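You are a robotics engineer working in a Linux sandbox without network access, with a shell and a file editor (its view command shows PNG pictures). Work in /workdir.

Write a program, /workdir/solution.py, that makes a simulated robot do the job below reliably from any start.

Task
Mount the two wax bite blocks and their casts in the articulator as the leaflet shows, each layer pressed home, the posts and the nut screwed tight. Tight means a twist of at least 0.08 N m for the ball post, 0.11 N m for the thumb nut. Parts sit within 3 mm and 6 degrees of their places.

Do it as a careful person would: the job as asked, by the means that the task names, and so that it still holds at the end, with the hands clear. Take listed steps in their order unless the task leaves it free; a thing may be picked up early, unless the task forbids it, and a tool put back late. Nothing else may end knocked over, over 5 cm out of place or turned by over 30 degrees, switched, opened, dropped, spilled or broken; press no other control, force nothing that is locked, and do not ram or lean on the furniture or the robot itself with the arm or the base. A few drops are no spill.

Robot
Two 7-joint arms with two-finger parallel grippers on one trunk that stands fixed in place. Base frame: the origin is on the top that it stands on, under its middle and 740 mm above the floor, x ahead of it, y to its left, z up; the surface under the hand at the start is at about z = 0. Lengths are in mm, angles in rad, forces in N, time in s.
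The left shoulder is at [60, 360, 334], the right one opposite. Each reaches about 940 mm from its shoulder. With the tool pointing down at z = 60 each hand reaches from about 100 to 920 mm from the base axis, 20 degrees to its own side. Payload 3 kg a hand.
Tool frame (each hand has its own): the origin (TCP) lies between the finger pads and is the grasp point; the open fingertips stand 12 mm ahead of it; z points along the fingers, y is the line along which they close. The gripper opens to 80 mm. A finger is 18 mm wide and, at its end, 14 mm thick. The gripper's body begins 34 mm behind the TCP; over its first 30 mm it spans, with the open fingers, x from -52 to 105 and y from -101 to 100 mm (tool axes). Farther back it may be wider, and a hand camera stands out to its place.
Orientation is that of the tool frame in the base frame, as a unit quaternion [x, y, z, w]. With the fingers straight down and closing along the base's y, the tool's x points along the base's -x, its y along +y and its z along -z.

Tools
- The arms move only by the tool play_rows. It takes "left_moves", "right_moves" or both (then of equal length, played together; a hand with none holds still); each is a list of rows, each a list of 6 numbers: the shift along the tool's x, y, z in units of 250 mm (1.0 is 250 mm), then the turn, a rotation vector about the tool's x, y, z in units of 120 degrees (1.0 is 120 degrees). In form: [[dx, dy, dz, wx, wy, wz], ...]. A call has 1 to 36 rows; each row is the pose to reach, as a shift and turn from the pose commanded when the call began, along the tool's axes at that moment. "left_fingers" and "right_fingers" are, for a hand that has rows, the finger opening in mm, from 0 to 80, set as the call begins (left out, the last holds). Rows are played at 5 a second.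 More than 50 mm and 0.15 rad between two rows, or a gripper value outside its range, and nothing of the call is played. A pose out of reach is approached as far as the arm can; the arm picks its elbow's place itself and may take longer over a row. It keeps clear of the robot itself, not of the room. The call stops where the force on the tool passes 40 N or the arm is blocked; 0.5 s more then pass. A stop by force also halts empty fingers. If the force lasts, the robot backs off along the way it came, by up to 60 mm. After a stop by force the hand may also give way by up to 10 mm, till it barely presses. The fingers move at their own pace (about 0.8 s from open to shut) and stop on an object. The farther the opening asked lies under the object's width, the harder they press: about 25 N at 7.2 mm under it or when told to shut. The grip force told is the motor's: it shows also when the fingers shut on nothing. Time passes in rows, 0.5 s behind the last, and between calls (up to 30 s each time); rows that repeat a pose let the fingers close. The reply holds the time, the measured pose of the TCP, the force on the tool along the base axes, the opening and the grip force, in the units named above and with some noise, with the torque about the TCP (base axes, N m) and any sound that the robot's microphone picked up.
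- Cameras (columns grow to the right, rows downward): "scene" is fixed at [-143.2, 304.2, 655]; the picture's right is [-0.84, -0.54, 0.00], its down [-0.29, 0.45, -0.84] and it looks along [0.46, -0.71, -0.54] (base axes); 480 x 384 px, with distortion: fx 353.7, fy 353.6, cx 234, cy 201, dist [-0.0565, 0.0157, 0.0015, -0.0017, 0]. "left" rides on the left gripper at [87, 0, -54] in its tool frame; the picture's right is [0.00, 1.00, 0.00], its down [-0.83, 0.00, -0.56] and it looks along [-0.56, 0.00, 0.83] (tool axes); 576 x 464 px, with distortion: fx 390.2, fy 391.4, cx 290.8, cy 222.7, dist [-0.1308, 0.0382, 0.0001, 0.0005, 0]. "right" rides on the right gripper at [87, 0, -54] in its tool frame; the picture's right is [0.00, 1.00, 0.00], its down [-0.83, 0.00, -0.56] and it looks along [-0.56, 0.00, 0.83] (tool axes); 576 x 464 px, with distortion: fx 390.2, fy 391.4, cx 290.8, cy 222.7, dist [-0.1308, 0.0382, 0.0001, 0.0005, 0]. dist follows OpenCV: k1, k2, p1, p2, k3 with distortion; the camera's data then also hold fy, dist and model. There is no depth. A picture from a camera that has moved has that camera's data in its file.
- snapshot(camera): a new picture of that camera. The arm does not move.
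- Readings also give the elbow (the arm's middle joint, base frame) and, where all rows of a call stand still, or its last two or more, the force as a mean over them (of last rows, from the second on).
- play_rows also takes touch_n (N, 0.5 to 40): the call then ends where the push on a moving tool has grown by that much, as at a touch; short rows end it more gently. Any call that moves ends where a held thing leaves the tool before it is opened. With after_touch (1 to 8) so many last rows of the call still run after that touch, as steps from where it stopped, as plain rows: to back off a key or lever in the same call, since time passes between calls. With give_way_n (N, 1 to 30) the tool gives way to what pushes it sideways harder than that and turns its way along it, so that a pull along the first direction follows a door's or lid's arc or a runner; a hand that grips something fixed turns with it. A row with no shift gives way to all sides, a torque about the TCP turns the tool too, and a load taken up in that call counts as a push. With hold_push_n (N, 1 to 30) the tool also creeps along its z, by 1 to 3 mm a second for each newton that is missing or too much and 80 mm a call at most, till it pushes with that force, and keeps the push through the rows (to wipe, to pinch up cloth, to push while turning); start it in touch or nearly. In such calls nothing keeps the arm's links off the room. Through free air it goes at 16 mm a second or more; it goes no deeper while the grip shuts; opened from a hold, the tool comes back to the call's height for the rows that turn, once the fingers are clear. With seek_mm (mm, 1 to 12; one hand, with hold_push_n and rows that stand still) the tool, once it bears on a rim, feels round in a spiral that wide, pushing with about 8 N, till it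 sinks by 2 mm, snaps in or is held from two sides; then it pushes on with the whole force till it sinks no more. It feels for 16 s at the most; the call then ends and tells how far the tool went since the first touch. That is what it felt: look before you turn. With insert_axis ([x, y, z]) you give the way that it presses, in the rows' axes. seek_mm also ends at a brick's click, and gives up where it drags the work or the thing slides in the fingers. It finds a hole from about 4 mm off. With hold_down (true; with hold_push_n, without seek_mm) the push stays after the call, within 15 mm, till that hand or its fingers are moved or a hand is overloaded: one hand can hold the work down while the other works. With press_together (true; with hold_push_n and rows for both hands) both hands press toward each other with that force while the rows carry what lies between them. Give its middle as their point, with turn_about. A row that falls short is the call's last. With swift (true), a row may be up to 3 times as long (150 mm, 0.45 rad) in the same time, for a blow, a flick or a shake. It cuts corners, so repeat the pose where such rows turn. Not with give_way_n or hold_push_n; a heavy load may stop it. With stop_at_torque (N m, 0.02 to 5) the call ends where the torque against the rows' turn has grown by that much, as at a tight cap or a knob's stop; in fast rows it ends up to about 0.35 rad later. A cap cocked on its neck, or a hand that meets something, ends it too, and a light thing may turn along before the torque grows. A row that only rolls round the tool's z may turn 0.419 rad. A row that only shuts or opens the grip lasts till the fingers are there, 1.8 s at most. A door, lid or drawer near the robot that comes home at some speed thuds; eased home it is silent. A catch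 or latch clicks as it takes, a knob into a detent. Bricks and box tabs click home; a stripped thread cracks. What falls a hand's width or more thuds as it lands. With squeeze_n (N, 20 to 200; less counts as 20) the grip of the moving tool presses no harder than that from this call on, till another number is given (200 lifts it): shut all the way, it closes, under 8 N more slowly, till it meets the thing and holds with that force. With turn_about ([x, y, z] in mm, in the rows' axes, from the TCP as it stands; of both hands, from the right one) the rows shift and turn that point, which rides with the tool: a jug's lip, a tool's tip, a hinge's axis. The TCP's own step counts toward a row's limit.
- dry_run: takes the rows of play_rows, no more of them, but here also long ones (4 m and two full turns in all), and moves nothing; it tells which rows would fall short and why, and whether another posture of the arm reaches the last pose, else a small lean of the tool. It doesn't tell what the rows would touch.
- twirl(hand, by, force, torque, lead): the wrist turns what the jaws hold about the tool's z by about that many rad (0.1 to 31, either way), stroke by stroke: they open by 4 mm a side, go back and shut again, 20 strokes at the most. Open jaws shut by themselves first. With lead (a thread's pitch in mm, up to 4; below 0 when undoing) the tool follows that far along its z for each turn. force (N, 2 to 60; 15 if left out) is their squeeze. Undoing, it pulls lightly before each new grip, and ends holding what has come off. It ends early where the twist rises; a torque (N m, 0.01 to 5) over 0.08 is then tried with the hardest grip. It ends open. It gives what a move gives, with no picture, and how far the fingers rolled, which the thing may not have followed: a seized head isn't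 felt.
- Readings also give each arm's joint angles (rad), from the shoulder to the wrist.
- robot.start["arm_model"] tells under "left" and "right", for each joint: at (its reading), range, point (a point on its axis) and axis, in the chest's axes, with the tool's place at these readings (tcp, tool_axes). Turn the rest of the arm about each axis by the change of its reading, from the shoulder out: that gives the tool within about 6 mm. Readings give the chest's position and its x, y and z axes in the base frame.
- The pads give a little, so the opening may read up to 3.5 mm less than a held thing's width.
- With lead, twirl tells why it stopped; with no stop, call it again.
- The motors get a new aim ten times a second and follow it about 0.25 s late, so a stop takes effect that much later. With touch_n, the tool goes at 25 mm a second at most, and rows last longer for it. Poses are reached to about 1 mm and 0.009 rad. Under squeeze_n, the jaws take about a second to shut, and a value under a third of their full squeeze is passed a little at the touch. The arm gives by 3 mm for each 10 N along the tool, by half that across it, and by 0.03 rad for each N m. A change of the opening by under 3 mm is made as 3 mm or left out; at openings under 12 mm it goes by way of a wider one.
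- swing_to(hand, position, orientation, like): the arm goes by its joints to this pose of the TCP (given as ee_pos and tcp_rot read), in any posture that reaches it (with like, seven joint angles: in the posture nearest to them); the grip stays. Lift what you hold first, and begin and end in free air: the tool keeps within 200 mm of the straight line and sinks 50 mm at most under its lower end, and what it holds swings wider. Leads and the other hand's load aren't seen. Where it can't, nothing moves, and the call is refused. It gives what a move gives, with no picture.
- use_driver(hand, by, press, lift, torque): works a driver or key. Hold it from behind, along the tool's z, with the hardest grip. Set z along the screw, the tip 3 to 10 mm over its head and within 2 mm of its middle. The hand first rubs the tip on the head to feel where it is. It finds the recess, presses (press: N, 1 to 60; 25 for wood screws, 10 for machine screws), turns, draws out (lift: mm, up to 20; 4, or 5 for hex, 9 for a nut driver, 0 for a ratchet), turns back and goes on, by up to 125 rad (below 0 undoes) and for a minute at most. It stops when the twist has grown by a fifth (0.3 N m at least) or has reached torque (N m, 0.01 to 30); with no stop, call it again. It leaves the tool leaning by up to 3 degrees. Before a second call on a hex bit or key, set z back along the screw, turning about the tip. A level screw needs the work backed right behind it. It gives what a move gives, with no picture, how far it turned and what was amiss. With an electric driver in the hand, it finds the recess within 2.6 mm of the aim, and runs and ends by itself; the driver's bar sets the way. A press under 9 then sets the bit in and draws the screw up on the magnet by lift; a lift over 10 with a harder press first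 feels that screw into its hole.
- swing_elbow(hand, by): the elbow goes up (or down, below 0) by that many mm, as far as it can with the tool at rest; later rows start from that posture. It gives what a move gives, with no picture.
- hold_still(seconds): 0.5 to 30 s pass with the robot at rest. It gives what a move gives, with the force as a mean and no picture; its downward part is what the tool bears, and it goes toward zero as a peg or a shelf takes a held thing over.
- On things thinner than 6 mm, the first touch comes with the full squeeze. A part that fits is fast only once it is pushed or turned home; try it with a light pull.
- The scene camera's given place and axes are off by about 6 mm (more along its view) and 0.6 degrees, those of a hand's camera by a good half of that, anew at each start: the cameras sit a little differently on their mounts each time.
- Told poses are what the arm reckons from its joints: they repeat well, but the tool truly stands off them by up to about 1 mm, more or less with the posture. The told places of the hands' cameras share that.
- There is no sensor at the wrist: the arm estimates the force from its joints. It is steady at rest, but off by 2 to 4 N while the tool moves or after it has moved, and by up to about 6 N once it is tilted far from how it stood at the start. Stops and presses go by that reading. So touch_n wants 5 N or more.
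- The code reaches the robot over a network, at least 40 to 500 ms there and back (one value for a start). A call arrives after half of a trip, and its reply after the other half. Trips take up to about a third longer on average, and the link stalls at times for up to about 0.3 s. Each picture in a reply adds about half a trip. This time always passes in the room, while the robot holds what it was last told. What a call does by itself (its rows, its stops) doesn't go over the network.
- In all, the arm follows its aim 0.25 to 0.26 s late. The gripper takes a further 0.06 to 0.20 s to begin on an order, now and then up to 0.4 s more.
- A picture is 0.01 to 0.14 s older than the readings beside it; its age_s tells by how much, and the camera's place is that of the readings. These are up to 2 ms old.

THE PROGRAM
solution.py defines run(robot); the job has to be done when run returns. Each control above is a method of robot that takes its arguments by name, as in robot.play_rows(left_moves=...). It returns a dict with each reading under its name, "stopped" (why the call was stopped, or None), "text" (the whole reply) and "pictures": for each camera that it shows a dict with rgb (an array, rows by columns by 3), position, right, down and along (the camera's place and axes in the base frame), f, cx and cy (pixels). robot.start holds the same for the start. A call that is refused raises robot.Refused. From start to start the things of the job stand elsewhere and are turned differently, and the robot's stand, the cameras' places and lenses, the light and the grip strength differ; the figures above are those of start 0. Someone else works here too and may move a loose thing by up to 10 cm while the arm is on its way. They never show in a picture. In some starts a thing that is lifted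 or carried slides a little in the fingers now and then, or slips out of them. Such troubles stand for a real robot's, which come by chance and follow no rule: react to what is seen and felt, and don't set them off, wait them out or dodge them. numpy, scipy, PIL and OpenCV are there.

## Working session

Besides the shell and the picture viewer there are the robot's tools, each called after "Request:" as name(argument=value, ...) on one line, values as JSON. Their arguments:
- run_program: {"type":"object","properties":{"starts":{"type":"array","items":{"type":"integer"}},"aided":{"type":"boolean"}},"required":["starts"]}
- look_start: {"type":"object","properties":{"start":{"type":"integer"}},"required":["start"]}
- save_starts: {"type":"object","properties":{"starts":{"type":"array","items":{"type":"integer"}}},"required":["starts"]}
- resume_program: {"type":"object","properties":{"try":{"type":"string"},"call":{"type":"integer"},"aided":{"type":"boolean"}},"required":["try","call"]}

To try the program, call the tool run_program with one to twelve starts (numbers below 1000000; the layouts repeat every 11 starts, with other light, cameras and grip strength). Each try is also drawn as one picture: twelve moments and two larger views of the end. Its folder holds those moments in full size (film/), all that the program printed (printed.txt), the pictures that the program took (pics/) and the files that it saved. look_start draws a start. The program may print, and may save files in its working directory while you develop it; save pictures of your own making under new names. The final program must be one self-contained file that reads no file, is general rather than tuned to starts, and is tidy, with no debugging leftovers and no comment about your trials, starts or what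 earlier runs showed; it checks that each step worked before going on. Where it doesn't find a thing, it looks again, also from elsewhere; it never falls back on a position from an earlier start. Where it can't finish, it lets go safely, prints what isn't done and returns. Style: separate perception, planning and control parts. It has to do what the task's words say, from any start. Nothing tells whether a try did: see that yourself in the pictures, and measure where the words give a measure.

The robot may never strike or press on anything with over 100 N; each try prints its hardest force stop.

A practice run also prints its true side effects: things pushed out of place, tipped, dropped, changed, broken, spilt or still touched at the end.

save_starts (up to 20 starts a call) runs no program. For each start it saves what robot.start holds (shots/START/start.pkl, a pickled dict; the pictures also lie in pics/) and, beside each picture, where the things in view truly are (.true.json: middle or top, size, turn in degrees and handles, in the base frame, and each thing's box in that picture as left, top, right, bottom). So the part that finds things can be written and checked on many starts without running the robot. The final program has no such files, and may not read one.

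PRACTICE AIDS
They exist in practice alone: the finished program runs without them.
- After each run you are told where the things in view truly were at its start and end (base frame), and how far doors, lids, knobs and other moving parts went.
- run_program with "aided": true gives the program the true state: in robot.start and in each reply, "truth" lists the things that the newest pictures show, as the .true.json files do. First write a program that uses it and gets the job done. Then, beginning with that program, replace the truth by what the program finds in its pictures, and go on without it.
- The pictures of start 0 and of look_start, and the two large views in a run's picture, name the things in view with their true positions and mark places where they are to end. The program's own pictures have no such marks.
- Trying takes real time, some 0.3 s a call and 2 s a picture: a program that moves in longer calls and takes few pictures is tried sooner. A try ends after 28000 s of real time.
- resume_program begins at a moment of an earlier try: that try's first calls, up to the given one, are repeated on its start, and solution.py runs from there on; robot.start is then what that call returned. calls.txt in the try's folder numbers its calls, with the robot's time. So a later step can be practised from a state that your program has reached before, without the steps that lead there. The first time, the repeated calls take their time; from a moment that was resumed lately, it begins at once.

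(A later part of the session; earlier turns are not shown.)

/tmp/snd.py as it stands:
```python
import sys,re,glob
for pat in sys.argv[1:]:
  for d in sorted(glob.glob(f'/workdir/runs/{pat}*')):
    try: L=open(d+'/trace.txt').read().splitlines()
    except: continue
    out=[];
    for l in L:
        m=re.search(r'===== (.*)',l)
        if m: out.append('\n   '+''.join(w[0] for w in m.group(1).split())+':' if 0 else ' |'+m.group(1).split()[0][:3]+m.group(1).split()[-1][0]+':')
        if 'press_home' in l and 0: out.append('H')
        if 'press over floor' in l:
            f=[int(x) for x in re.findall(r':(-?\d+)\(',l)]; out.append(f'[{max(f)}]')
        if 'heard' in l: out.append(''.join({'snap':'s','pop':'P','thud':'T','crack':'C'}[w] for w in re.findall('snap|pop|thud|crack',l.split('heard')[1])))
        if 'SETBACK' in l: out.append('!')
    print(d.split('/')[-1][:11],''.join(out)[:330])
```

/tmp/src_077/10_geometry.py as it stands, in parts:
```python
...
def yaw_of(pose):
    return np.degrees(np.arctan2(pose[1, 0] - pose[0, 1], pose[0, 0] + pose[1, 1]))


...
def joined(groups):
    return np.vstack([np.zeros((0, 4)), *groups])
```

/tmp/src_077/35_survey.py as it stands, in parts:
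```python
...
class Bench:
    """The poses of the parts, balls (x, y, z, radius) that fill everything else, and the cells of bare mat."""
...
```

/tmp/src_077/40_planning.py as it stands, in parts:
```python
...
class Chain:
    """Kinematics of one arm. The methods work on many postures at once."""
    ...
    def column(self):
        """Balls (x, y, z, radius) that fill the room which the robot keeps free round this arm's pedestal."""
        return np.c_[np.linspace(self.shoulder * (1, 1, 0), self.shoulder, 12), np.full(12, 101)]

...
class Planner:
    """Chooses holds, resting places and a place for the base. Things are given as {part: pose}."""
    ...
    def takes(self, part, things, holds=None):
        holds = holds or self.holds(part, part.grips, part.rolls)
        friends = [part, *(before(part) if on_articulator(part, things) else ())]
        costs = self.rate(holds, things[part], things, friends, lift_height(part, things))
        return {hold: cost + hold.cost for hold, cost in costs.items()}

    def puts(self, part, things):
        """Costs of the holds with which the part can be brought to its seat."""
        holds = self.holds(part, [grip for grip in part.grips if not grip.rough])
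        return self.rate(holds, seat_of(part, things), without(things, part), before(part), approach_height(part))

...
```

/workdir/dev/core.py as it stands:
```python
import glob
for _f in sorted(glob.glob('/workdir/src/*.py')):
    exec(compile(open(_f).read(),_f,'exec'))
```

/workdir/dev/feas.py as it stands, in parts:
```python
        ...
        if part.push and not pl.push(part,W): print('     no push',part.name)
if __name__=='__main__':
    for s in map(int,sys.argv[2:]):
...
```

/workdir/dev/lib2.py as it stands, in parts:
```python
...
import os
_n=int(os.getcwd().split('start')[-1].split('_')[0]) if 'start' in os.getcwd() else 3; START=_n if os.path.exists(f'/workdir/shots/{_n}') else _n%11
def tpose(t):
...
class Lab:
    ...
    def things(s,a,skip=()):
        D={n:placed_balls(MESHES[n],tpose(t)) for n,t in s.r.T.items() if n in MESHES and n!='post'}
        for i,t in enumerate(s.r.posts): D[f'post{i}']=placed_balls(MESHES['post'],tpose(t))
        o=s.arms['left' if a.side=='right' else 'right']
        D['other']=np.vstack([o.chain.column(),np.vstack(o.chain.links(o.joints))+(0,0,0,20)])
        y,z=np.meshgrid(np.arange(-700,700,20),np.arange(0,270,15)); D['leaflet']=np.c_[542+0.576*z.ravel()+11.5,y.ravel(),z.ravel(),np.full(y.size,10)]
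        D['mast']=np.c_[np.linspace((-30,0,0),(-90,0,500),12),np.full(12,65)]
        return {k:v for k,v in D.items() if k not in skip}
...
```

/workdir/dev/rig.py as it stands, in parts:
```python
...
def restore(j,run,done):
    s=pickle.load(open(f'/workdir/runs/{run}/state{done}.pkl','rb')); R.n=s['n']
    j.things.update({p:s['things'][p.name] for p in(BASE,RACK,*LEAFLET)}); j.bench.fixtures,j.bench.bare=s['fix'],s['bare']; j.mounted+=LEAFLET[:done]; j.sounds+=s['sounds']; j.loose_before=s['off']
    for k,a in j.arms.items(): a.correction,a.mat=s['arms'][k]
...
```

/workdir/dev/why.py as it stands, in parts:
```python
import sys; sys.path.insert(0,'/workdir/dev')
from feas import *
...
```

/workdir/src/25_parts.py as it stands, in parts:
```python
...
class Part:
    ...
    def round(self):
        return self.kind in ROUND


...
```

Request:
run_program(starts=[60,63,64,65,66,67], aided=true)

```text
start 60: the program ran to its end; ended at 536 s after 283 calls; force stops 0; side effects: none; picture: runs/078_start60/film.png
truly, at the start (base frame, mm): articulator base middle [303.0, -149.0, 12.0], turned -89.0 degrees; articulator top arm middle [475.0, -162.0, 9.0], turned 0.0 degrees; incisal pin middle [372.0, -380.0, 69.0], turned -92.0 degrees; white-topped mounting plate middle [158.0, -69.0, 13.0], turned -94.0 degrees; horseshoe master cast middle [329.0, -21.0, 14.0], turned -93.0 degrees; horseshoe bite block middle [475.0, -29.0, 10.0], turned -77.0 degrees; palate bite block middle [164.0, -193.0, 10.0], turned -66.0 degrees; keyed master cast middle [314.0, -291.0, 13.0], turned -85.0 degrees; blue-topped mounting plate middle [464.0, -320.0, 19.0], turned -90.0 degrees; ball post middle [265.0, -376.0, 64.0], turned 88.0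 degrees; ball post middle [320.0, -378.0, 64.0], turned 88.0 degrees; incisal table middle [373.0, 49.0, 7.0], turned 89.0 degrees; thumb nut middle [322.0, 63.0, 8.0], turned 86.0 degrees; orange towel middle [251.0, -583.0, 18.0], its own corners [[272.0, -569.0, 3.0], [321.0, -685.0, 12.0], [185.0, -613.0, 6.0], [235.0, -440.0, 3.0]], 34% lying open; bite leaflet middle [642.0, -160.0, 133.0], turned -90.0 degrees; post holder middle [320.0, -378.0, 17.0], turned -92.0 degrees
truly, at the end (base frame, mm): articulator base middle [303.0, -148.0, 12.0], turned -89.0 degrees; articulator top arm middle [475.0, -162.0, 9.0], turned 0.0 degrees; incisal pin middle [372.0, -380.0, 69.0], turned -92.0 degrees; white-topped mounting plate middle [308.0, -148.0, 26.0], turned -89.0 degrees; horseshoe master cast middle [307.0, -148.0, 47.0], turned -89.0 degrees; horseshoe bite block middle [300.0, -146.0, 63.0], turned -91.0 degrees; palate bite block middle [300.0, -146.0, 84.0], turned -90.0 degrees; keyed master cast middle [306.0, -146.0, 100.0], turned -90.0 degrees; blue-topped mounting plate middle [307.0, -146.0, 127.0], turned -90.0 degrees; ball post middle [265.0, -376.0, 64.0], turned 88.0 degrees; ball post middle [320.0, -378.0, 64.0], turned 88.0 degrees; incisal table middle [373.0, 49.0, 7.0], turned 89.0 degrees; thumb nut middle [322.0, 63.0, 8.0], turned 86.0 degrees; post holder middle [320.0, -378.0, 17.0], turned -92.0 degrees; waxed lower denture middle [340.0, 130.0, 11.0], turned -84.0 degrees; blue stone cast middle [244.0, 130.0, 11.0], turned -95.0 degrees
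Trying again: the horseshoe cast is not where it was.
535s 6 snaps 1 pops 0 thuds whip 0,-0,-0 y0 | horc 0,-0,-0 y0 | horb -2,-2,-1 y-2 | palb -2,-2,-0 y-1 | keyc -2,-1,-0 y-1 | blup -2,-1,-1 y-1 | posp 180,-56,-7 | posp 280,-56,-7 | inct -196,136,-13 | topa 15,167,-120 y89 | thun -211,18,-136 | incp 233,128,-20 t3

start 63: the program ran to its end; ended at 810 s after 385 calls; force stops 0; side effects: none; picture: runs/078_start63/film.png
truly, at the start (base frame, mm): articulator base middle [277.0, -462.0, 12.0], turned -96.0 degrees; articulator top arm middle [465.0, -457.0, 9.0], turned 2.0 degrees; incisal pin middle [405.0, -675.0, 69.0], turned -78.0 degrees; white-topped mounting plate middle [200.0, -319.0, 13.0], turned -84.0 degrees; horseshoe master cast middle [330.0, -335.0, 14.0], turned -89.0 degrees; horseshoe bite block middle [462.0, -306.0, 10.0], turned -108.0 degrees; palate bite block middle [184.0, -604.0, 10.0], turned -113.0 degrees; keyed master cast middle [324.0, -592.0, 13.0], turned -90.0 degrees; blue-topped mounting plate middle [420.0, -595.0, 19.0], turned -94.0 degrees; ball post middle [301.0, -697.0, 64.0], turned 102.0 degrees; ball post middle [354.0, -685.0, 64.0], turned 102.0 degrees; incisal table middle [167.0, -223.0, 7.0], turned 79.0 degrees; thumb nut middle [315.0, -249.0, 8.0], turned 79.0 degrees; flasking leaflet middle [642.0, 145.0, 133.0], turned -90.0 degrees; flask lid middle [490.0, -30.0, 6.0], turned -90.0 degrees; orange towel middle [251.0, -883.0, 18.0], its own corners [[272.0, -869.0, 3.0], [321.0, -985.0, 12.0], [185.0, -913.0, 6.0], [235.0, -740.0, 3.0]], 34% lying open
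truly, at the end (base frame, mm): articulator base middle [276.0, -463.0, 12.0], turned -96.0 degrees; articulator top arm middle [465.0, -457.0, 9.0], turned 2.0 degrees; white-topped mounting plate middle [281.0, -464.0, 26.0], turned -95.0 degrees; horseshoe master cast middle [280.0, -463.0, 47.0], turned -96.0 degrees; horseshoe bite block middle [274.0, -463.0, 63.0], turned -96.0 degrees; palate bite block middle [275.0, -463.0, 84.0], turned -96.0 degrees; keyed master cast middle [280.0, -464.0, 100.0], turned -96.0 degrees; blue-topped mounting plate middle [281.0, -464.0, 127.0], turned -96.0 degrees; ball post middle [354.0, -685.0, 64.0], turned 102.0 degrees; incisal table middle [167.0, -223.0, 7.0], turned 79.0 degrees; thumb nut middle [315.0, -249.0, 8.0], turned 79.0 degrees; post holder middle [354.0, -685.0, 17.0], turned -78.0 degrees; waxed lower denture middle [341.0, -170.0, 11.0], turned -84.0 degrees; bite leaflet middle [644.0, -459.0, 133.0], turned -91.0 degrees; knock-out disc middle [435.0, -170.0, 4.0], turned -90.0 degrees
Trying again: the palate bite block is not where it was.
Trying again: the blue-topped plate does not go down onto its seat.
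810s 7 snaps 2 pops 0 thuds whip 0,0,0 y1 | horc -0,-0,0 y0 | horb 0,-1,-1 y0 | palb 0,-0,0 y0 | keyc 1,0,-0 y0 | blup 0,0,-0 y0 | posp 163,32,-7 | posp 263,32,-7 | inct -227,-70,-13 | topa -28,182,-120 y98 | thun -217,11,-136 | incp 197,213,-20 t3

start 64: the program ran to its end; ended at 375 s after 237 calls; force stops 0; side effects: none; picture: runs/078_start64/film.png
truly, at the start (base frame, mm): articulator base middle [288.0, -158.0, 12.0], turned -96.0 degrees; articulator top arm middle [461.0, -161.0, 9.0], turned -1.0 degrees; incisal pin middle [394.0, -392.0, 69.0], turned -94.0 degrees; white-topped mounting plate middle [165.0, -31.0, 13.0], turned -88.0 degrees; horseshoe master cast middle [326.0, -19.0, 14.0], turned -93.0 degrees; horseshoe bite block middle [441.0, 6.0, 10.0], turned -59.0 degrees; palate bite block middle [143.0, -226.0, 10.0], turned -85.0 degrees; keyed master cast middle [333.0, -304.0, 13.0], turned -98.0 degrees; blue-topped mounting plate middle [455.0, -296.0, 19.0], turned -99.0 degrees; ball post middle [288.0, -384.0, 64.0], turned 86.0 degrees; ball post middle [343.0, -388.0, 64.0], turned 86.0 degrees; incisal table middle [242.0, 55.0, 7.0], turned 76.0 degrees; thumb nut middle [306.0, 60.0, 8.0], turned 82.0 degrees; bite leaflet middle [646.0, -118.0, 133.0], turned -90.0 degrees; post holder middle [343.0, -388.0, 17.0], turned -94.0 degrees; knock-out disc middle [435.0, 130.0, 4.0], turned -90.0 degrees
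truly, at the end (base frame, mm): articulator base middle [287.0, -158.0, 12.0], turned -96.0 degrees; articulator top arm middle [461.0, -161.0, 9.0], turned -1.0 degrees; incisal pin middle [394.0, -392.0, 69.0], turned -94.0 degrees; white-topped mounting plate middle [292.0, -159.0, 26.0], turned -96.0 degrees; horseshoe master cast middle [291.0, -158.0, 47.0], turned -96.0 degrees; horseshoe bite block middle [286.0, -158.0, 64.0], turned -96.0 degrees; palate bite block middle [286.0, -158.0, 85.0], turned -94.0 degrees; keyed master cast middle [292.0, -159.0, 101.0], turned -96.0 degrees; blue-topped mounting plate middle [292.0, -159.0, 128.0], turned -97.0 degrees; ball post middle [288.0, -384.0, 64.0], turned 86.0 degrees; ball post middle [343.0, -388.0, 64.0], turned 86.0 degrees; incisal table middle [242.0, 55.0, 7.0], turned 76.0 degrees; thumb nut middle [306.0, 60.0, 8.0], turned 82.0 degrees; post holder middle [343.0, -388.0, 17.0], turned -94.0 degrees; waxed lower denture middle [340.0, 130.0, 11.0], turned -84.0 degrees; blue stone cast middle [244.0, 130.0, 11.0], turned -95.0 degrees
375s 6 snaps 0 pops 0 thuds whip 0,0,0 y0 | horc -0,-0,0 y0 | horb 0,-0,0 y0 | palb 0,-0,0 y2 | keyc 0,1,1 y0 | blup 0,0,0 y-1 | posp 173,11,-7 | posp 273,11,-7 | inct -207,-4,-13 | topa -18,168,-120 y95 | thun -219,-9,-136 | incp 222,194,-20 t3

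start 65: the program ran to its end; ended at 502 s after 256 calls; force stops 0; side effects: none; picture: runs/078_start65/film.png
truly, at the start (base frame, mm): articulator base middle [285.0, -170.0, 12.0], turned -95.0 degrees; articulator top arm middle [475.0, -162.0, 9.0], turned 0.0 degrees; incisal pin middle [322.0, -382.0, 69.0], turned -93.0 degrees; white-topped mounting plate middle [161.0, -34.0, 13.0], turned -113.0 degrees; horseshoe master cast middle [328.0, -23.0, 14.0], turned -102.0 degrees; horseshoe bite block middle [452.0, -3.0, 10.0], turned -55.0 degrees; palate bite block middle [121.0, -184.0, 10.0], turned -102.0 degrees; keyed master cast middle [314.0, -301.0, 13.0], turned -87.0 degrees; blue-topped mounting plate middle [451.0, -325.0, 19.0], turned -113.0 degrees; ball post middle [216.0, -376.0, 64.0], turned 87.0 degrees; ball post middle [271.0, -379.0, 64.0], turned 87.0 degrees; incisal table middle [249.0, -38.0, 7.0], turned 57.0 degrees; thumb nut middle [327.0, 58.0, 8.0], turned 81.0 degrees; bite leaflet middle [648.0, -152.0, 133.0], turned -90.0 degrees; orange towel middle [251.0, -583.0, 18.0], its own corners [[272.0, -569.0, 3.0], [321.0, -685.0, 12.0], [185.0, -613.0, 6.0], [235.0, -440.0, 3.0]], 34% lying open; knock-out disc middle [435.0, 130.0, 4.0], turned -90.0 degrees
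truly, at the end (base frame, mm): articulator base middle [285.0, -170.0, 12.0], turned -95.0 degrees; articulator top arm middle [475.0, -162.0, 9.0], turned 0.0 degrees; incisal pin middle [322.0, -382.0, 69.0], turned -93.0 degrees; white-topped mounting plate middle [290.0, -171.0, 26.0], turned -95.0 degrees; horseshoe master cast middle [289.0, -170.0, 47.0], turned -95.0 degrees; horseshoe bite block middle [283.0, -170.0, 64.0], turned -94.0 degrees; palate bite block middle [283.0, -170.0, 85.0], turned -93.0 degrees; keyed master cast middle [289.0, -171.0, 101.0], turned -94.0 degrees; blue-topped mounting plate middle [290.0, -171.0, 128.0], turned -94.0 degrees; ball post middle [216.0, -376.0, 64.0], turned 87.0 degrees; ball post middle [271.0, -379.0, 64.0], turned 87.0 degrees; incisal table middle [249.0, -38.0, 7.0], turned 57.0 degrees; thumb nut middle [327.0, 58.0, 8.0], turned 81.0 degrees; post holder middle [271.0, -379.0, 17.0], turned -93.0 degrees; waxed lower denture middle [340.0, 130.0, 11.0], turned -84.0 degrees; blue stone cast middle [244.0, 130.0, 11.0], turned -95.0 degrees
501s 6 snaps 0 pops 0 thuds whip 1,0,-0 y0 | horc -0,-0,-0 y0 | horb 0,-1,-0 y1 | palb 0,-1,-0 y2 | keyc 1,0,1 y1 | blup 1,0,0 y1 | posp 159,-65,-7 | posp 259,-65,-7 | inct -128,16,-13 | topa -27,183,-120 y95 | thun -231,17,-136 | incp 208,118,-20 t3

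start 66: the program ran to its end; ended at 361 s after 157 calls; force stops 0; side effects: none; picture: runs/078_start66/film.png
truly, at the start (base frame, mm): articulator base middle [262.0, -453.0, 12.0], turned -86.0 degrees; articulator top arm middle [475.0, -462.0, 9.0], turned 0.0 degrees; incisal pin middle [269.0, -672.0, 69.0], turned -90.0 degrees; white-topped mounting plate middle [184.0, -316.0, 13.0], turned -89.0 degrees; horseshoe master cast middle [315.0, -329.0, 14.0], turned -90.0 degrees; horseshoe bite block middle [400.0, -329.0, 10.0], turned -84.0 degrees; palate bite block middle [238.0, -591.0, 10.0], turned -95.0 degrees; keyed master cast middle [336.0, -593.0, 13.0], turned -76.0 degrees; blue-topped mounting plate middle [434.0, -612.0, 19.0], turned -103.0 degrees; ball post middle [163.0, -673.0, 64.0], turned 90.0 degrees; ball post middle [218.0, -672.0, 64.0], turned 90.0 degrees; incisal table middle [155.0, -234.0, 7.0], turned 80.0 degrees; thumb nut middle [301.0, -236.0, 8.0], turned 99.0 degrees; flasking leaflet middle [642.0, 145.0, 133.0], turned -90.0 degrees; flask lid middle [490.0, -30.0, 6.0], turned -90.0 degrees; clamp spring middle [491.0, 90.0, 21.0], turned -90.0 degrees
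truly, at the end (base frame, mm): articulator base middle [262.0, -453.0, 12.0], turned -86.0 degrees; articulator top arm middle [475.0, -462.0, 9.0], turned 0.0 degrees; incisal pin middle [269.0, -672.0, 69.0], turned -90.0 degrees; white-topped mounting plate middle [267.0, -452.0, 26.0], turned -86.0 degrees; horseshoe master cast middle [315.0, -329.0, 14.0], turned -90.0 degrees; horseshoe bite block middle [400.0, -329.0, 10.0], turned -84.0 degrees; palate bite block middle [238.0, -591.0, 10.0], turned -95.0 degrees; keyed master cast middle [336.0, -593.0, 13.0], turned -76.0 degrees; blue-topped mounting plate middle [434.0, -612.0, 19.0], turned -103.0 degrees; ball post middle [163.0, -673.0, 64.0], turned 90.0 degrees; ball post middle [218.0, -672.0, 64.0], turned 90.0 degrees; incisal table middle [155.0, -234.0, 7.0], turned 80.0 degrees; thumb nut middle [301.0, -236.0, 8.0], turned 99.0 degrees; post holder middle [218.0, -672.0, 17.0], turned -90.0 degrees; bite leaflet middle [642.0, -460.0, 133.0], turned -90.0 degrees; orange towel middle [251.0, -883.0, 18.0], its own corners [[272.0, -869.0, 3.0], [321.0, -985.0, 12.0], [185.0, -913.0, 6.0], [235.0, -740.0, 3.0]], 34% lying open
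Trying again: there is no room to take the horseshoe cast and put it on.
Trying again: there is no room to take the horseshoe cast and put it on.
Trying again: there is no room to take the horseshoe cast and put it on.
Trying again: there is no room to take the horseshoe cast and put it on.
Trying again: there is no room to take the horseshoe cast and put it on.
Trying again: there is no room to take the horseshoe cast and put it on.
Trying again: there is no room to take the horseshoe cast and put it on.
d,part]),'loose',j.loose_fits(part))
                            ~~~~~~^^^^^^^^
  File "/workdir/src/60_job.py", line 266, in mount
    self.put_on(self.bring(part))
                ~~~~~~~~~~^^^^^^
  File "/workdir/src/60_job.py", line 293, in bring
    raise Setback(f"there is no room to take the {part.name} and put it on")
core.Setback: there is no room to take the horseshoe cast and put it on

361s 1 snaps 0 pops 0 thuds whip -1,0,0 y0 | horc -120,58,-33 y-4 | horb -114,147,-54 y2 | palb 136,-33,-74 y-9 | keyc 145,60,-87 y10 | blup 171,155,-108 y-17 | posp 165,-128,-7 | posp 265,-128,-7 | inct -226,-28,-13 | topa 21,207,-120 y86 | thun -214,49,-136 | incp 219,55,-20 t3

start 67: the program ran to its end; ended at 506 s after 289 calls; force stops 0; side effects: none; picture: runs/078_start67/film.png
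truly, at the start (base frame, mm): articulator base middle [254.0, -170.0, 12.0], turned -93.0 degrees; articulator top arm middle [475.0, -162.0, 9.0], turned 0.0 degrees; incisal pin middle [399.0, -375.0, 69.0], turned -78.0 degrees; white-topped mounting plate middle [216.0, -39.0, 13.0], turned -92.0 degrees; horseshoe master cast middle [317.0, -34.0, 14.0], turned -95.0 degrees; horseshoe bite block middle [418.0, -25.0, 10.0], turned -84.0 degrees; palate bite block middle [205.0, -299.0, 10.0], turned -110.0 degrees; keyed master cast middle [321.0, -295.0, 13.0], turned -88.0 degrees; blue-topped mounting plate middle [410.0, -295.0, 19.0], turned -89.0 degrees; ball post middle [295.0, -397.0, 64.0], turned 102.0 degrees; ball post middle [349.0, -386.0, 64.0], turned 102.0 degrees; incisal table middle [150.0, 20.0, 7.0], turned 93.0 degrees; thumb nut middle [430.0, 44.0, 8.0], turned 108.0 degrees; bite leaflet middle [642.0, -160.0, 133.0], turned -90.0 degrees; post holder middle [349.0, -386.0, 17.0], turned -78.0 degrees; knock-out disc middle [435.0, 130.0, 4.0], turned -90.0 degrees
truly, at the end (base frame, mm): articulator base middle [254.0, -170.0, 12.0], turned -93.0 degrees; articulator top arm middle [475.0, -162.0, 9.0], turned 0.0 degrees; incisal pin middle [399.0, -375.0, 69.0], turned -78.0 degrees; white-topped mounting plate middle [259.0, -170.0, 26.0], turned -93.0 degrees; horseshoe master cast middle [258.0, -170.0, 47.0], turned -93.0 degrees; horseshoe bite block middle [252.0, -170.0, 64.0], turned -91.0 degrees; palate bite block middle [252.0, -170.0, 85.0], turned -93.0 degrees; keyed master cast middle [258.0, -170.0, 101.0], turned -93.0 degrees; blue-topped mounting plate middle [259.0, -170.0, 128.0], turned -93.0 degrees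; ball post middle [295.0, -397.0, 64.0], turned 102.0 degrees; ball post middle [349.0, -386.0, 64.0], turned 102.0 degrees; incisal table middle [150.0, 20.0, 7.0], turned 93.0 degrees; thumb nut middle [430.0, 44.0, 8.0], turned 108.0 degrees; post holder middle [349.0, -386.0, 17.0], turned -78.0 degrees; blue stone cast middle [244.0, 130.0, 11.0], turned -95.0 degrees; bite leaflet middle [642.0, -160.0, 133.0], turned -90.0 degrees
Trying again: the white-topped plate is not where it was.
Trying again: the blue-topped plate was held back as it was lifted.
506s 6 snaps 0 pops 0 thuds whip -0,-0,-0 y0 | horc -0,-0,-0 y0 | horb 0,-1,-0 y2 | palb 0,-1,-0 y0 | keyc -0,-0,1 y0 | blup -0,-0,0 y0 | posp 161,37,-7 | posp 261,37,-7 | inct -184,-51,-13 | topa -22,215,-120 y93 | thun -223,160,-136 | incp 197,219,-20 t3
```

```bash
cd /workdir; python3 /tmp/snd.py 078; for s in 60 63; do sed -n '/===== blue/,$p' runs/078_start$s/trace.txt | head -60| grep -v 'fit ' | cut -c1-220; done; sed -n '/===== blue/,$p' runs/078_start67/trace.txt | head -12| grep -v 'fit ' | cut -c1-220;  grep -v 'fit ' runs/078_start66/trace.txt | head -24 | cut -c1-200
```

```text
078_start60  |whip:s[17] |horc:! |horc:s[14] |horb:s[1] |palb:s[2] |keyc:[0]s[3] |blup:[0]sP[26][32]
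078_start63  |whip:s[12] |horc:s[10] |horb:s[2] |palb:! |palb:s[6]Ps[1] |keyc:[5]s[1] |blup:[8][8][7]![12] |blup:[10]P[-1]s[28][33]
078_start64  |whip:s[17] |horc:s[22] |horb:s[1] |palb:s[1] |keyc:[2]s[1] |blup:[0]s[17]
078_start65  |whip:s[12] |horc:s[11] |horb:s[2] |palb:[9]s[3] |keyc:[1]s[4] |blup:[0]s[16]
078_start66  |whip:s[15] |horc:! |horc:! |horc:! |horc:! |horc:! |horc:! |horc:! |horc:!
078_start67  |whip:! |whip:s[16] |horc:s[14] |horb:s[8] |palb:s[2] |keyc:[1]s[3] |blup:!! |blup:[0]s[13]
[207 401s] ===== blue-topped plate
[207 401s] towards_mounting blue-topped plate . -> <blue-topped plate 0.6 l w70 y90 t0 r0 > l w70 y90 t0 r0 @[ 308.6 -148.8  108.5  -88.9    0. ]>
[207 401s] take blue-topped plate l w70 y90 t0 r0
[215 423s]    grasp w=69.6 f=44.7
[218 429s] put_on l w70 y90 t0 r0
[227 442s]    press over floor 1.4:-0(0) 0.1:-1(1) -0.1:-0(1)
[228 443s] lower [ 307.8 -148.8  125.2   84.7  179.6] -> 4.50
[231 448s] inspect blue-topped plate [-0.5 -0.3  1.3  0.3  0.4]
[231 448s] press_home blue-topped plate
[231 448s] mounted_hold blue-topped plate . (Grip(point=(0, 0, 20.2), turns=(90, 270), width=0, opening=4) -> l w0 y270 t0 r0
[235 456s] inspect blue-topped plate [-0.5 -0.1  1.3  0.4  0.4]
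[250 480s]    ! heard: snap, pop
[254 486s]    press over floor 15.1:0(1) 13.7:0(0) 12.4:1(1) 11.1:2(2) 10.2:0(2) 10.0:3(2) 9.9:5(3) 9.9:7(2) 9.9:9(2) 9.8:12(2) 9.8:14(3) 9.7:16(1) 9.8:18(1) 8.1:17(1) 8.0:20(1) 8.1:21(2) 8.1:22(2) 8.0:26(1)
[257 492s] inspect blue-topped plate [-2.  -0.4 -0.8  0.   0.3]
[257 492s] mounted_hold blue-topped plate . (Grip(point=(0, 0, 20.2), turns=(90, 270), width=0, opening=4) -> l w0 y90 t0 r0
[260 498s] inspect blue-topped plate [-1.9 -0.4 -0.2 -0.   0.5]
[280 530s]    press over floor 14.7:-0(1) 13.5:1(1) 12.5:0(1) 11.1:-1(1) 10.2:1(2) 10.2:4(2) 10.1:7(3) 10.2:7(2) 10.1:9(2) 10.2:11(2) 10.2:13(1) 10.2:17(1) 10.2:19(1) 10.2:21(1) 10.2:23(1) 10.2:27(2) 10.5:28(1) 10.5:30(1
[283 535s] inspect blue-topped plate [-2.2 -1.1 -0.  -0.8  0.5]
[283 535s] TRUE whip 0,-0,-0 y0 | horc 0,-0,-0 y0 | horb -2,-2,-1 y-2 | palb -2,-2,-0 y-1 | keyc -2,-1,-0 y-1 | blup -2,-1,-1 y-1 loose 1
[226 477s] ===== blue-topped plate
[226 477s] towards_mounting blue-topped plate . -> <blue-topped plate 4.0 r w72 y120 t40 r0 > r w72 y120 t40 r0 @[ 279.2 -463.9  108.3  -95.8    0. ]>
[226 477s] take blue-topped plate r w72 y120 t40 r0
[232 506s]    grasp w=71.8 f=44.2
[236 514s] put_on r w72 y120 t40 r0
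[242 522s]    ! stopped in row 3 (right hand): the force on the tool changed by as much as was asked; the commanded pose now lies on the row's line, as far along as the tool got
[245 527s]    press over floor 3.2:0(0) 3.1:4(1) 3.1:8(2)
[246 529s] lower [ 279.4 -463.3  125.4   25.6  139.7] -> 7.71
[253 538s]    ! stopped in row 3 (right hand): the force on the tool changed by as much as was asked; the commanded pose now lies on the row's line, as far along as the tool got
[256 543s]    press over floor 3.5:-0(0) 3.5:3(1) 3.5:8(2)
[257 544s] lower [ 279.4 -463.6  125.1   25.5  139.7] -> 8.11
[264 554s]    ! stopped in row 3 (right hand): the force on the tool changed by as much as was asked; the commanded pose now lies on the row's line, as far along as the tool got
[267 559s]    press over floor 3.4:-0(0) 3.4:3(1) 3.4:7(2)
[268 560s] lower [ 279.5 -463.5  125.1   25.5  139.7] -> 7.99
[269 562s] SETBACK the blue-topped plate does not go down onto its seat
[269 562s] come_clear
[270 564s] set_down [ 419.3 -595.3   -0.1  -93.9    0. ] r w72 y120 t40 r0
[281 583s]    press over floor 7.0:-1(1) 5.8:-1(1) 4.4:-0(1) 4.1:4(2) 4.1:4(0) 4.0:12(3)
[285 593s] survey (white-topped plate, horseshoe cast, horseshoe bite block, palate bite block, keyed cast)
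[299 616s] ===== blue-topped plate
[299 616s] towards_mounting blue-topped plate . -> <blue-topped plate 3.9 r w58 y0 t-14 r0 > r w58 y0 t-14 r0 @[ 130.  -630.     0.   -48.8    0. ]>
[299 616s] take blue-topped plate r w58 y0 t-14 r0
[307 659s]    grasp w=57.6 f=44.1
[308 662s] set_down [ 130.  -630.     0.   -48.8    0. ] r w58 y0 t-14 r0
[319 687s]    press over floor 6.6:1(1) 5.4:0(0) 4.2:0(0) 4.0:3(1) 3.9:10(1)
[322 694s] towards_mounting blue-topped plate . -> <blue-topped plate 2.6 r w70 y90 t33 r0 > r w70 y90 t33 r0 @[ 278.7 -464.2  107.7  -95.7    0. ]>
[322 694s] take blue-topped plate r w70 y90 t33 r0
[329 714s]    grasp w=69.6 f=44.6
[334 726s] put_on r w70 y90 t33 r0
[341 736s]    ! heard: pop
[342 738s]    press over floor 0.4:-1(1) -0.7:-1(2)
[343 739s] lower [ 279.3 -463.9  126.    -5.9  147.8] -> 3.91
[346 745s] inspect blue-topped plate [-0.   1.6  1.6  0.   1.3]
[346 745s] press_home blue-topped plate
[346 745s] mounted_hold blue-topped plate . (Grip(point=(0, 0, 20.2), turns=(90, 270), width=0, opening=4) -> r w0 y90 t33 r0
[218 384s] ===== blue-topped plate
[218 384s] towards_mounting blue-topped plate . -> <blue-topped plate 0.0 l w58 y0 t0 r0 > l w58 y0 t0 r0 @[ 258.8 -171.3  109.   -93.2    0. ]>
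[218 384s] take blue-topped plate l w58 y0 t0 r0
[226 400s]    grasp w=57.7 f=28.0
[227 403s]    ! stopped in row 13 (left hand): the held thing left the tool; the commanded pose is now the measured one
[227 403s] SETBACK the blue-topped plate was held back as it was lifted
[227 403s] come_clear
[228 405s] set_down [ 410.5 -295.5    1.1  -89.1    0. ] l w58 y0 t0 r0
[228 405s] SETBACK the blue-topped plate slipped out of the fingers
[230 410s] survey (white-topped plate, horseshoe cast, horseshoe bite block, palate bite block, keyed cast)
[244 427s] ===== blue-topped plate
[16 24s] survey ()
[29 41s] ===== white-topped plate
[29 41s] towards_mounting white-topped plate . -> <white-topped plate 5.9 r w70a y90 t47 r0 > r w70a y90 t47 r0 @[ 269.5 -454.4   12.4  -86.1    0. ]>
[29 41s] take white-topped plate r w70a y90 t47 r0
[36 83s]    grasp w=69.1 f=30.8
[40 88s] put_on r w70a y90 t47 r0
[54 105s]    ! heard: snap
[54 105s]    press over floor 8.1:0(0) 6.9:1(1) 5.5:1(4) 4.9:3(4) 4.8:6(4) 4.7:9(3) 4.5:13(2) 3.4:15(2)
[55 106s] lower [ 277.9 -453.2   31.2    3.   133.4] -> 0.39
[58 111s] inspect white-topped plate [ 0.3 -0.6  0.6 -0.1  1.1]
[58 111s] press_home white-topped plate
[58 111s] TRUE whip -1,0,0 y0 loose 0
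[58 111s] ===== horseshoe cast
[58 111s] towards_mounting horseshoe cast . -> <horseshoe cast inf - > - @None>
[58 111s] SETBACK there is no room to take the horseshoe cast and put it on
[58 111s] come_clear
[59 117s] survey (white-topped plate)
[73 134s] ===== horseshoe cast
[73 134s] towards_mounting horseshoe cast . -> <horseshoe cast inf - > - @None>
[73 134s] SETBACK there is no room to take the horseshoe cast and put it on
[73 134s] come_clear
[73 134s] survey (white-topped plate)
[87 172s] ===== horseshoe cast
[87 172s] towards_mounting horseshoe cast . -> <horseshoe cast inf - > - @None>
```

```bash
cd /workdir; cat dev/why.py | head -40; cat > /tmp/d61.py <<'E'
import sys,pickle,os; sys.path.insert(0,'/workdir/dev')
from core import *
def load(run,done,start):
    st=pickle.load(open(f'/workdir/shots/{start}/start.pkl','rb'))
    s=pickle.load(open(f'/workdir/runs/{run}/state{done}.pkl','rb'))
    ch={side:Chain(st,side) for side in('left','right')}
    b=Bench(joined(c.column() for c in ch.values())); b.things.update({p:s['things'][p.name] for p in(BASE,RACK,*LEAFLET)}); b.fixtures,b.bare=s['fix'],s['bare']
    return Planner(ch,b),b
if __name__=='__main__':
    P,b=load('073_start61',10,os.listdir('/workdir/shots')[0]); T=b.things
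    for p in T: print(p.name,T[p][:3,3].round(),round(yaw_of(T[p])))
    tk=P.takes(NUT,T); pt=P.puts(NUT,T); print(len(tk),len(pt))
    print(sorted({(h.side,h.tilt) for h in tk})); print(sorted({(h.side,h.tilt) for h in pt}))
E
python3 /tmp/d61.py; ls shots | head -30 | tr '\n' ' '
```

```text
import sys; sys.path.insert(0,'/workdir/dev')
from feas import *
def why(pl,W,part,pose,rise,friends,holds=None,n=6):
    rows=[]
    for side in('left','right'):
        sp=pl.space(side,W,friends); named={p.name:placed_balls(p.mesh,q) for p,q in W.items()}
        F=pl.bench.fixtures; named.update(trunk=F[:12],leaflet=F[F[:,3]==10],clutter=F[F[:,3]==9])
        H=[h for h in holds or pl.holds(part,part.grips,part.rolls) if h.side==side]
        if not H: continue
        T=np.array([pose@h.pose for h in H]); J,S=sp.chain.postures(*(shift(z=z)@T for z in(rise,rise/2,0)))
        for h,t,j,s in zip(H,T,J,S):
            if not np.isfinite(s): continue
            g={'body':min(sp.body_gap(above(t,z)) for z in(0,rise/2,rise))}
            for k,b in named.items():
                fr=any(k==p.name for p in friends)
                x=min(box_gap(HAND_BOXES,shift(z=z)@t,b) for z in(0,rise/2,rise)); g['H '+k]=max(x,2*x-3) if fr else x
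                if not fr: g['F '+k]=2*box_gap(finger_boxes(h.grip.opening),t,b)
            g['floor']=lowest(HAND_BOXES,t); g['arm']=min(sp.arm_gap(j),sp.arm_gap(sp.chain.solve(t,j)[0][0]))
            w=sorted(g,key=g.get)[:3]; rows.append((g[w[0]],f'   {fmt(h):22s} strain {s:.1f} '+', '.join(f'{k} {g[k]:.0f}' for k in w)))
    for r in sorted(rows,reverse=True)[:n]: print(r[1])
    if not rows: print('   no posture')
def draw(pl,W,out=None):
    im=np.full((640,1000,3),255,np.uint8); y0=W[BASE][1,3]
    P=lambda p:(int(p[1]-y0+450),int(p[0]))
    for b in np.vstack([pl.bench.fixtures,pl.bench.pedestals]): cv2.circle(im,P(b),int(b[3]),(200,int(max(0,200-b[2]/2)),int(max(0,200-b[2]))),1)
    for p,q in W.items():
        for t in apply(q,p.mesh.points)[p.mesh.faces]: cv2.fillConvexPoly(im,np.array([P(x) for x in t]),(60,60,60))
        cv2.putText(im,p.name[:12],P(q[:3,3]+(45,-40,0)),0,0.45,(0,0,255))
    return im
articulator base [ 291. -162.   -0.] -91
post holder [ 427. -392.   -1.] 85
white-topped plate [ 291. -162.   13.] -91
horseshoe cast [ 291. -162.   33.] -91
horseshoe bite block [ 283. -162.   54.] -91
palate bite block [ 283. -162.   74.] -91
keyed cast [ 291. -162.   87.] -91
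blue-topped plate [ 291. -162.  108.] -91
first ball post [ 354. -213.   13.] -91
second ball post [ 356. -113.   13.] -91
incisal table [ 223. -160.   13.] -91
top arm [ 292. -161.  119.] -92
thumb nut [431. 760.   0.] 0
incisal pin [ 482. -399.    6.] 85
0 668
[]
[('left', -26), ('left', -20), ('left', -14), ('left', -7), ('left', 0), ('left', 10), ('left', 18), ('left', 26), ('left', 33), ('left', 40), ('left', 47), ('right', -26), ('right', -20), ('right', -14), ('right', -7), ('right', 0), ('right', 10), ('right', 18), ('right', 26), ('right', 33), ('right', 40), ('right', 47)]
0 1 10 2 3 4 40 49 5 6 7 8 9 
```

```bash
cd /workdir; cat src/33_detect.py; sed -n '/===== incisal table/,/===== top arm/p' runs/073_start61/trace.txt | cut -c1-200 | head -12
```

```text
# ----------------------------------------------------------------------------------------------
# Perception, part 2: finding the parts by their colours and shapes
# ----------------------------------------------------------------------------------------------

# Logarithms of red over green and of blue over green, counted from those of the mat.
HUES = {"mat": (0, 0), "grey": (0.16, 0.08), "teal": (-0.085, 0.05), "wax": (0.88, 0.32), "blue": (-0.29, 0.51),
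        "brass": (0.29, -0.4), "wood": (0.26, -0.15), "stone": (-0.03, 0.25), "orange": (0.9, -0.4)}
# The hue of each part, and the height at which it shows its outline from above.
LOOKS = {"base": ("grey", 10), "top arm": ("grey", 14), "white plate": ("grey", 18), "incisal table": ("grey", 10),
         "horseshoe cast": ("teal", 14), "keyed cast": ("teal", 17), "horseshoe block": ("wax", 8),
         "palate block": ("wax", 14), "blue plate": ("blue", 20), "thumb nut": ("brass", 11), "rack": ("wood", 30)}
CELL = 2.0
GRID = np.stack(np.meshgrid(np.arange(0, 640, CELL), np.arange(-900, 900, CELL), indexing="ij"), -1)


def hue_of(view):
    red, green, blue = np.log(cv2.GaussianBlur(view.rgb, (0, 0), 1.2) + 6).transpose(2, 0, 1)
    return np.dstack([red - green, blue - green])


def mat_hue(views):
    """The hue in which one camera shows the mat: the commonest among the greenest third of its pictures."""
    hues = np.vstack([hue_of(view)[::4, ::4].reshape(-1, 2) for view in views])
    centre = np.median(hues[hues[:, 0] < np.quantile(hues[:, 0], 0.33)], axis=0)
    for _ in range(8):
        centre = hues[np.linalg.norm(hues - centre, axis=1) < 0.06].mean(0)
    return centre


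def filled(size, triangles):
    mask = np.zeros(size[::-1], np.uint8)
    for triangle in np.rint(triangles * 4).astype(np.int32):
        cv2.fillConvexPoly(mask, triangle, 1, shift=2)
    return mask


def silhouette(view, mesh, pose):
    return filled(view.size, view.project(apply(pose, mesh.points))[mesh.faces])


def disc(radius):
    return cv2.getStructuringElement(cv2.MORPH_ELLIPSE, (2 * int(radius) + 1,) * 2)


def own_fingers(view):
    return finger_mesh(view.opening), view.tool


def radius_of(mesh):
    return float(np.linalg.norm(mesh.points[:, :2], axis=1).max())


class Overview:
    """Pictures from above, as (view, hue of the mat in it), and what they tell about each cell of the grid."""

    def __init__(self, shots):
        self.views, self.shares, self.unhidden = [view for view, _ in shots], [], []
        for view, mat in shots:
            misfit = ((hue_of(view)[:, :, None] - mat - list(HUES.values())) ** 2).sum(-1)
            shares = np.exp(-(misfit - misfit.min(-1, keepdims=True)) / 0.003)
            shares = (shares / shares.sum(-1, keepdims=True)).astype(np.float32)
            self.shares.append(dict(zip(HUES, shares.transpose(2, 0, 1))))
            self.unhidden.append(1 - cv2.dilate(silhouette(view, *own_fingers(view)), disc(12)).astype(np.float32))

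    def plan(self, images, z):
        """One image for each view, laid onto the plane at this height with the steepest view on top; NaN where unseen."""
        points, total, weights = np.dstack([GRID, np.full(GRID.shape[:2], z)]), 0, 0
        for view, image, unhidden in zip(self.views, images, self.unhidden):
            pixels = view.project(points)
            weight = view.inside(pixels) * sample(unhidden, pixels) * unit(view.camera[:3, 3] - points)[..., 2] ** 24
            total, weights = total + weight * sample(image, pixels), weights + weight
        return (total / np.where(weights > 1e-12, weights, np.nan)).astype(np.float32)

    def guesses(self, kind, count=3):
        """The (match, pose) pairs where a patch of the part's hue and outline lies on the mat."""
        (hue, z), mesh = LOOKS[kind], MESHES[kind]
        own, mat = (self.plan([shares[name] for shares in self.shares], z) for name in (hue, "mat"))
        inner, outer = np.nan_to_num(own, nan=0.4), np.nan_to_num((1 - own + mat) / 2, nan=0.4)
        middle = int(radius_of(mesh) / CELL) + 6
        yaws, matches = range(0, 1 if kind in ROUND else 360, 10), []
        for yaw in yaws:
            corners = apply(turn("z", yaw), mesh.points)[:, 1::-1] / CELL + middle
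            shape = filled((2 * middle + 1,) * 2, corners[mesh.faces])
            core, rim = cv2.erode(shape, disc(1)), cv2.dilate(shape, disc(4)) - cv2.dilate(shape, disc(1))
            matches.append(cv2.filter2D(inner, -1, core / core.sum()) * cv2.filter2D(outer, -1, rim / rim.sum()))
        best, index, found = np.max(matches, 0), np.argmax(matches, 0), []
        while len(found) < count and best.max() > 0.35:
            cell = np.unravel_index(best.argmax(), best.shape)
            found.append((float(best[cell]), shift(*GRID[cell]) @ turn("z", yaws[index[cell]])))
            best[np.linalg.norm(GRID - GRID[cell], axis=-1) < 40] = 0
        return found

    def fit(self, mesh, guess, doubt, hiders=(), count=2):
        """Fit a mesh in the views that look down on it most steeply."""
        views = [view for view in self.views if view.inside(view.project(guess[:3, 3]), 10)]
        views.sort(key=lambda view: unit(guess[:3, 3] - view.camera[:3, 3])[2])
        return fit_edges([(view, mesh, [own_fingers(view), *hiders]) for view in views[:count]], guess, doubt)

    def mat(self, bodies):
        """The share of bare mat in each cell, if these (mesh, pose) bodies were taken away."""
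        covers = [cv2.dilate(sum(silhouette(view, *body) for body in bodies), disc(6)) > 0 for view in self.views]
        return self.plan([np.maximum(shares["mat"], cover) for shares, cover in zip(self.shares, covers)], 0)
[415 1020s] ===== incisal table
[415 1020s] towards_mounting incisal table . -> <incisal table 2.6 l w32a y110 t-20 r0 > l w32a y90 t-20 r0 @[ 223.6 -162.1   12.6  -90.4    0. ]>
[415 1020s] take incisal table l w32a y110 t-20 r0
[421 1039s]      fit locate s=0.82 n=177 d=[ 1.7  1.6 -0.6  0.  -0.   0. ]
[424 1047s]    grasp w=30.6 f=23.8
[427 1053s]    ! refused swing_to: it found no way there; nothing moved
[428 1053s]    ! dry left hand would fall short: row 6, 7, 8 (row 6: joint 7 at its end (1 is at the shoulder); short by 7.0 mm and 1.536 rad; another posture of the arm reaches the last pose)
[428 1053s] SETBACK the left arm cannot get there
[432 1071s] put_on l w32a y90 t-20 r0
[433 1071s]      fit measure_held s=0.77 n=183 d=[ 2.  -0.2  3.   0.5 -4.1 -0.6]
[435 1074s]      fit measure_held s=0.68 n=184 d=[-0.1 -0.1  0.  -0.1 -0.4 -0.4]
[435 1074s]      fit measure_held s=0.68 n=184 d=[-1.2 -0.1 -3.8 -0.1 -0.4 -0.3]
```

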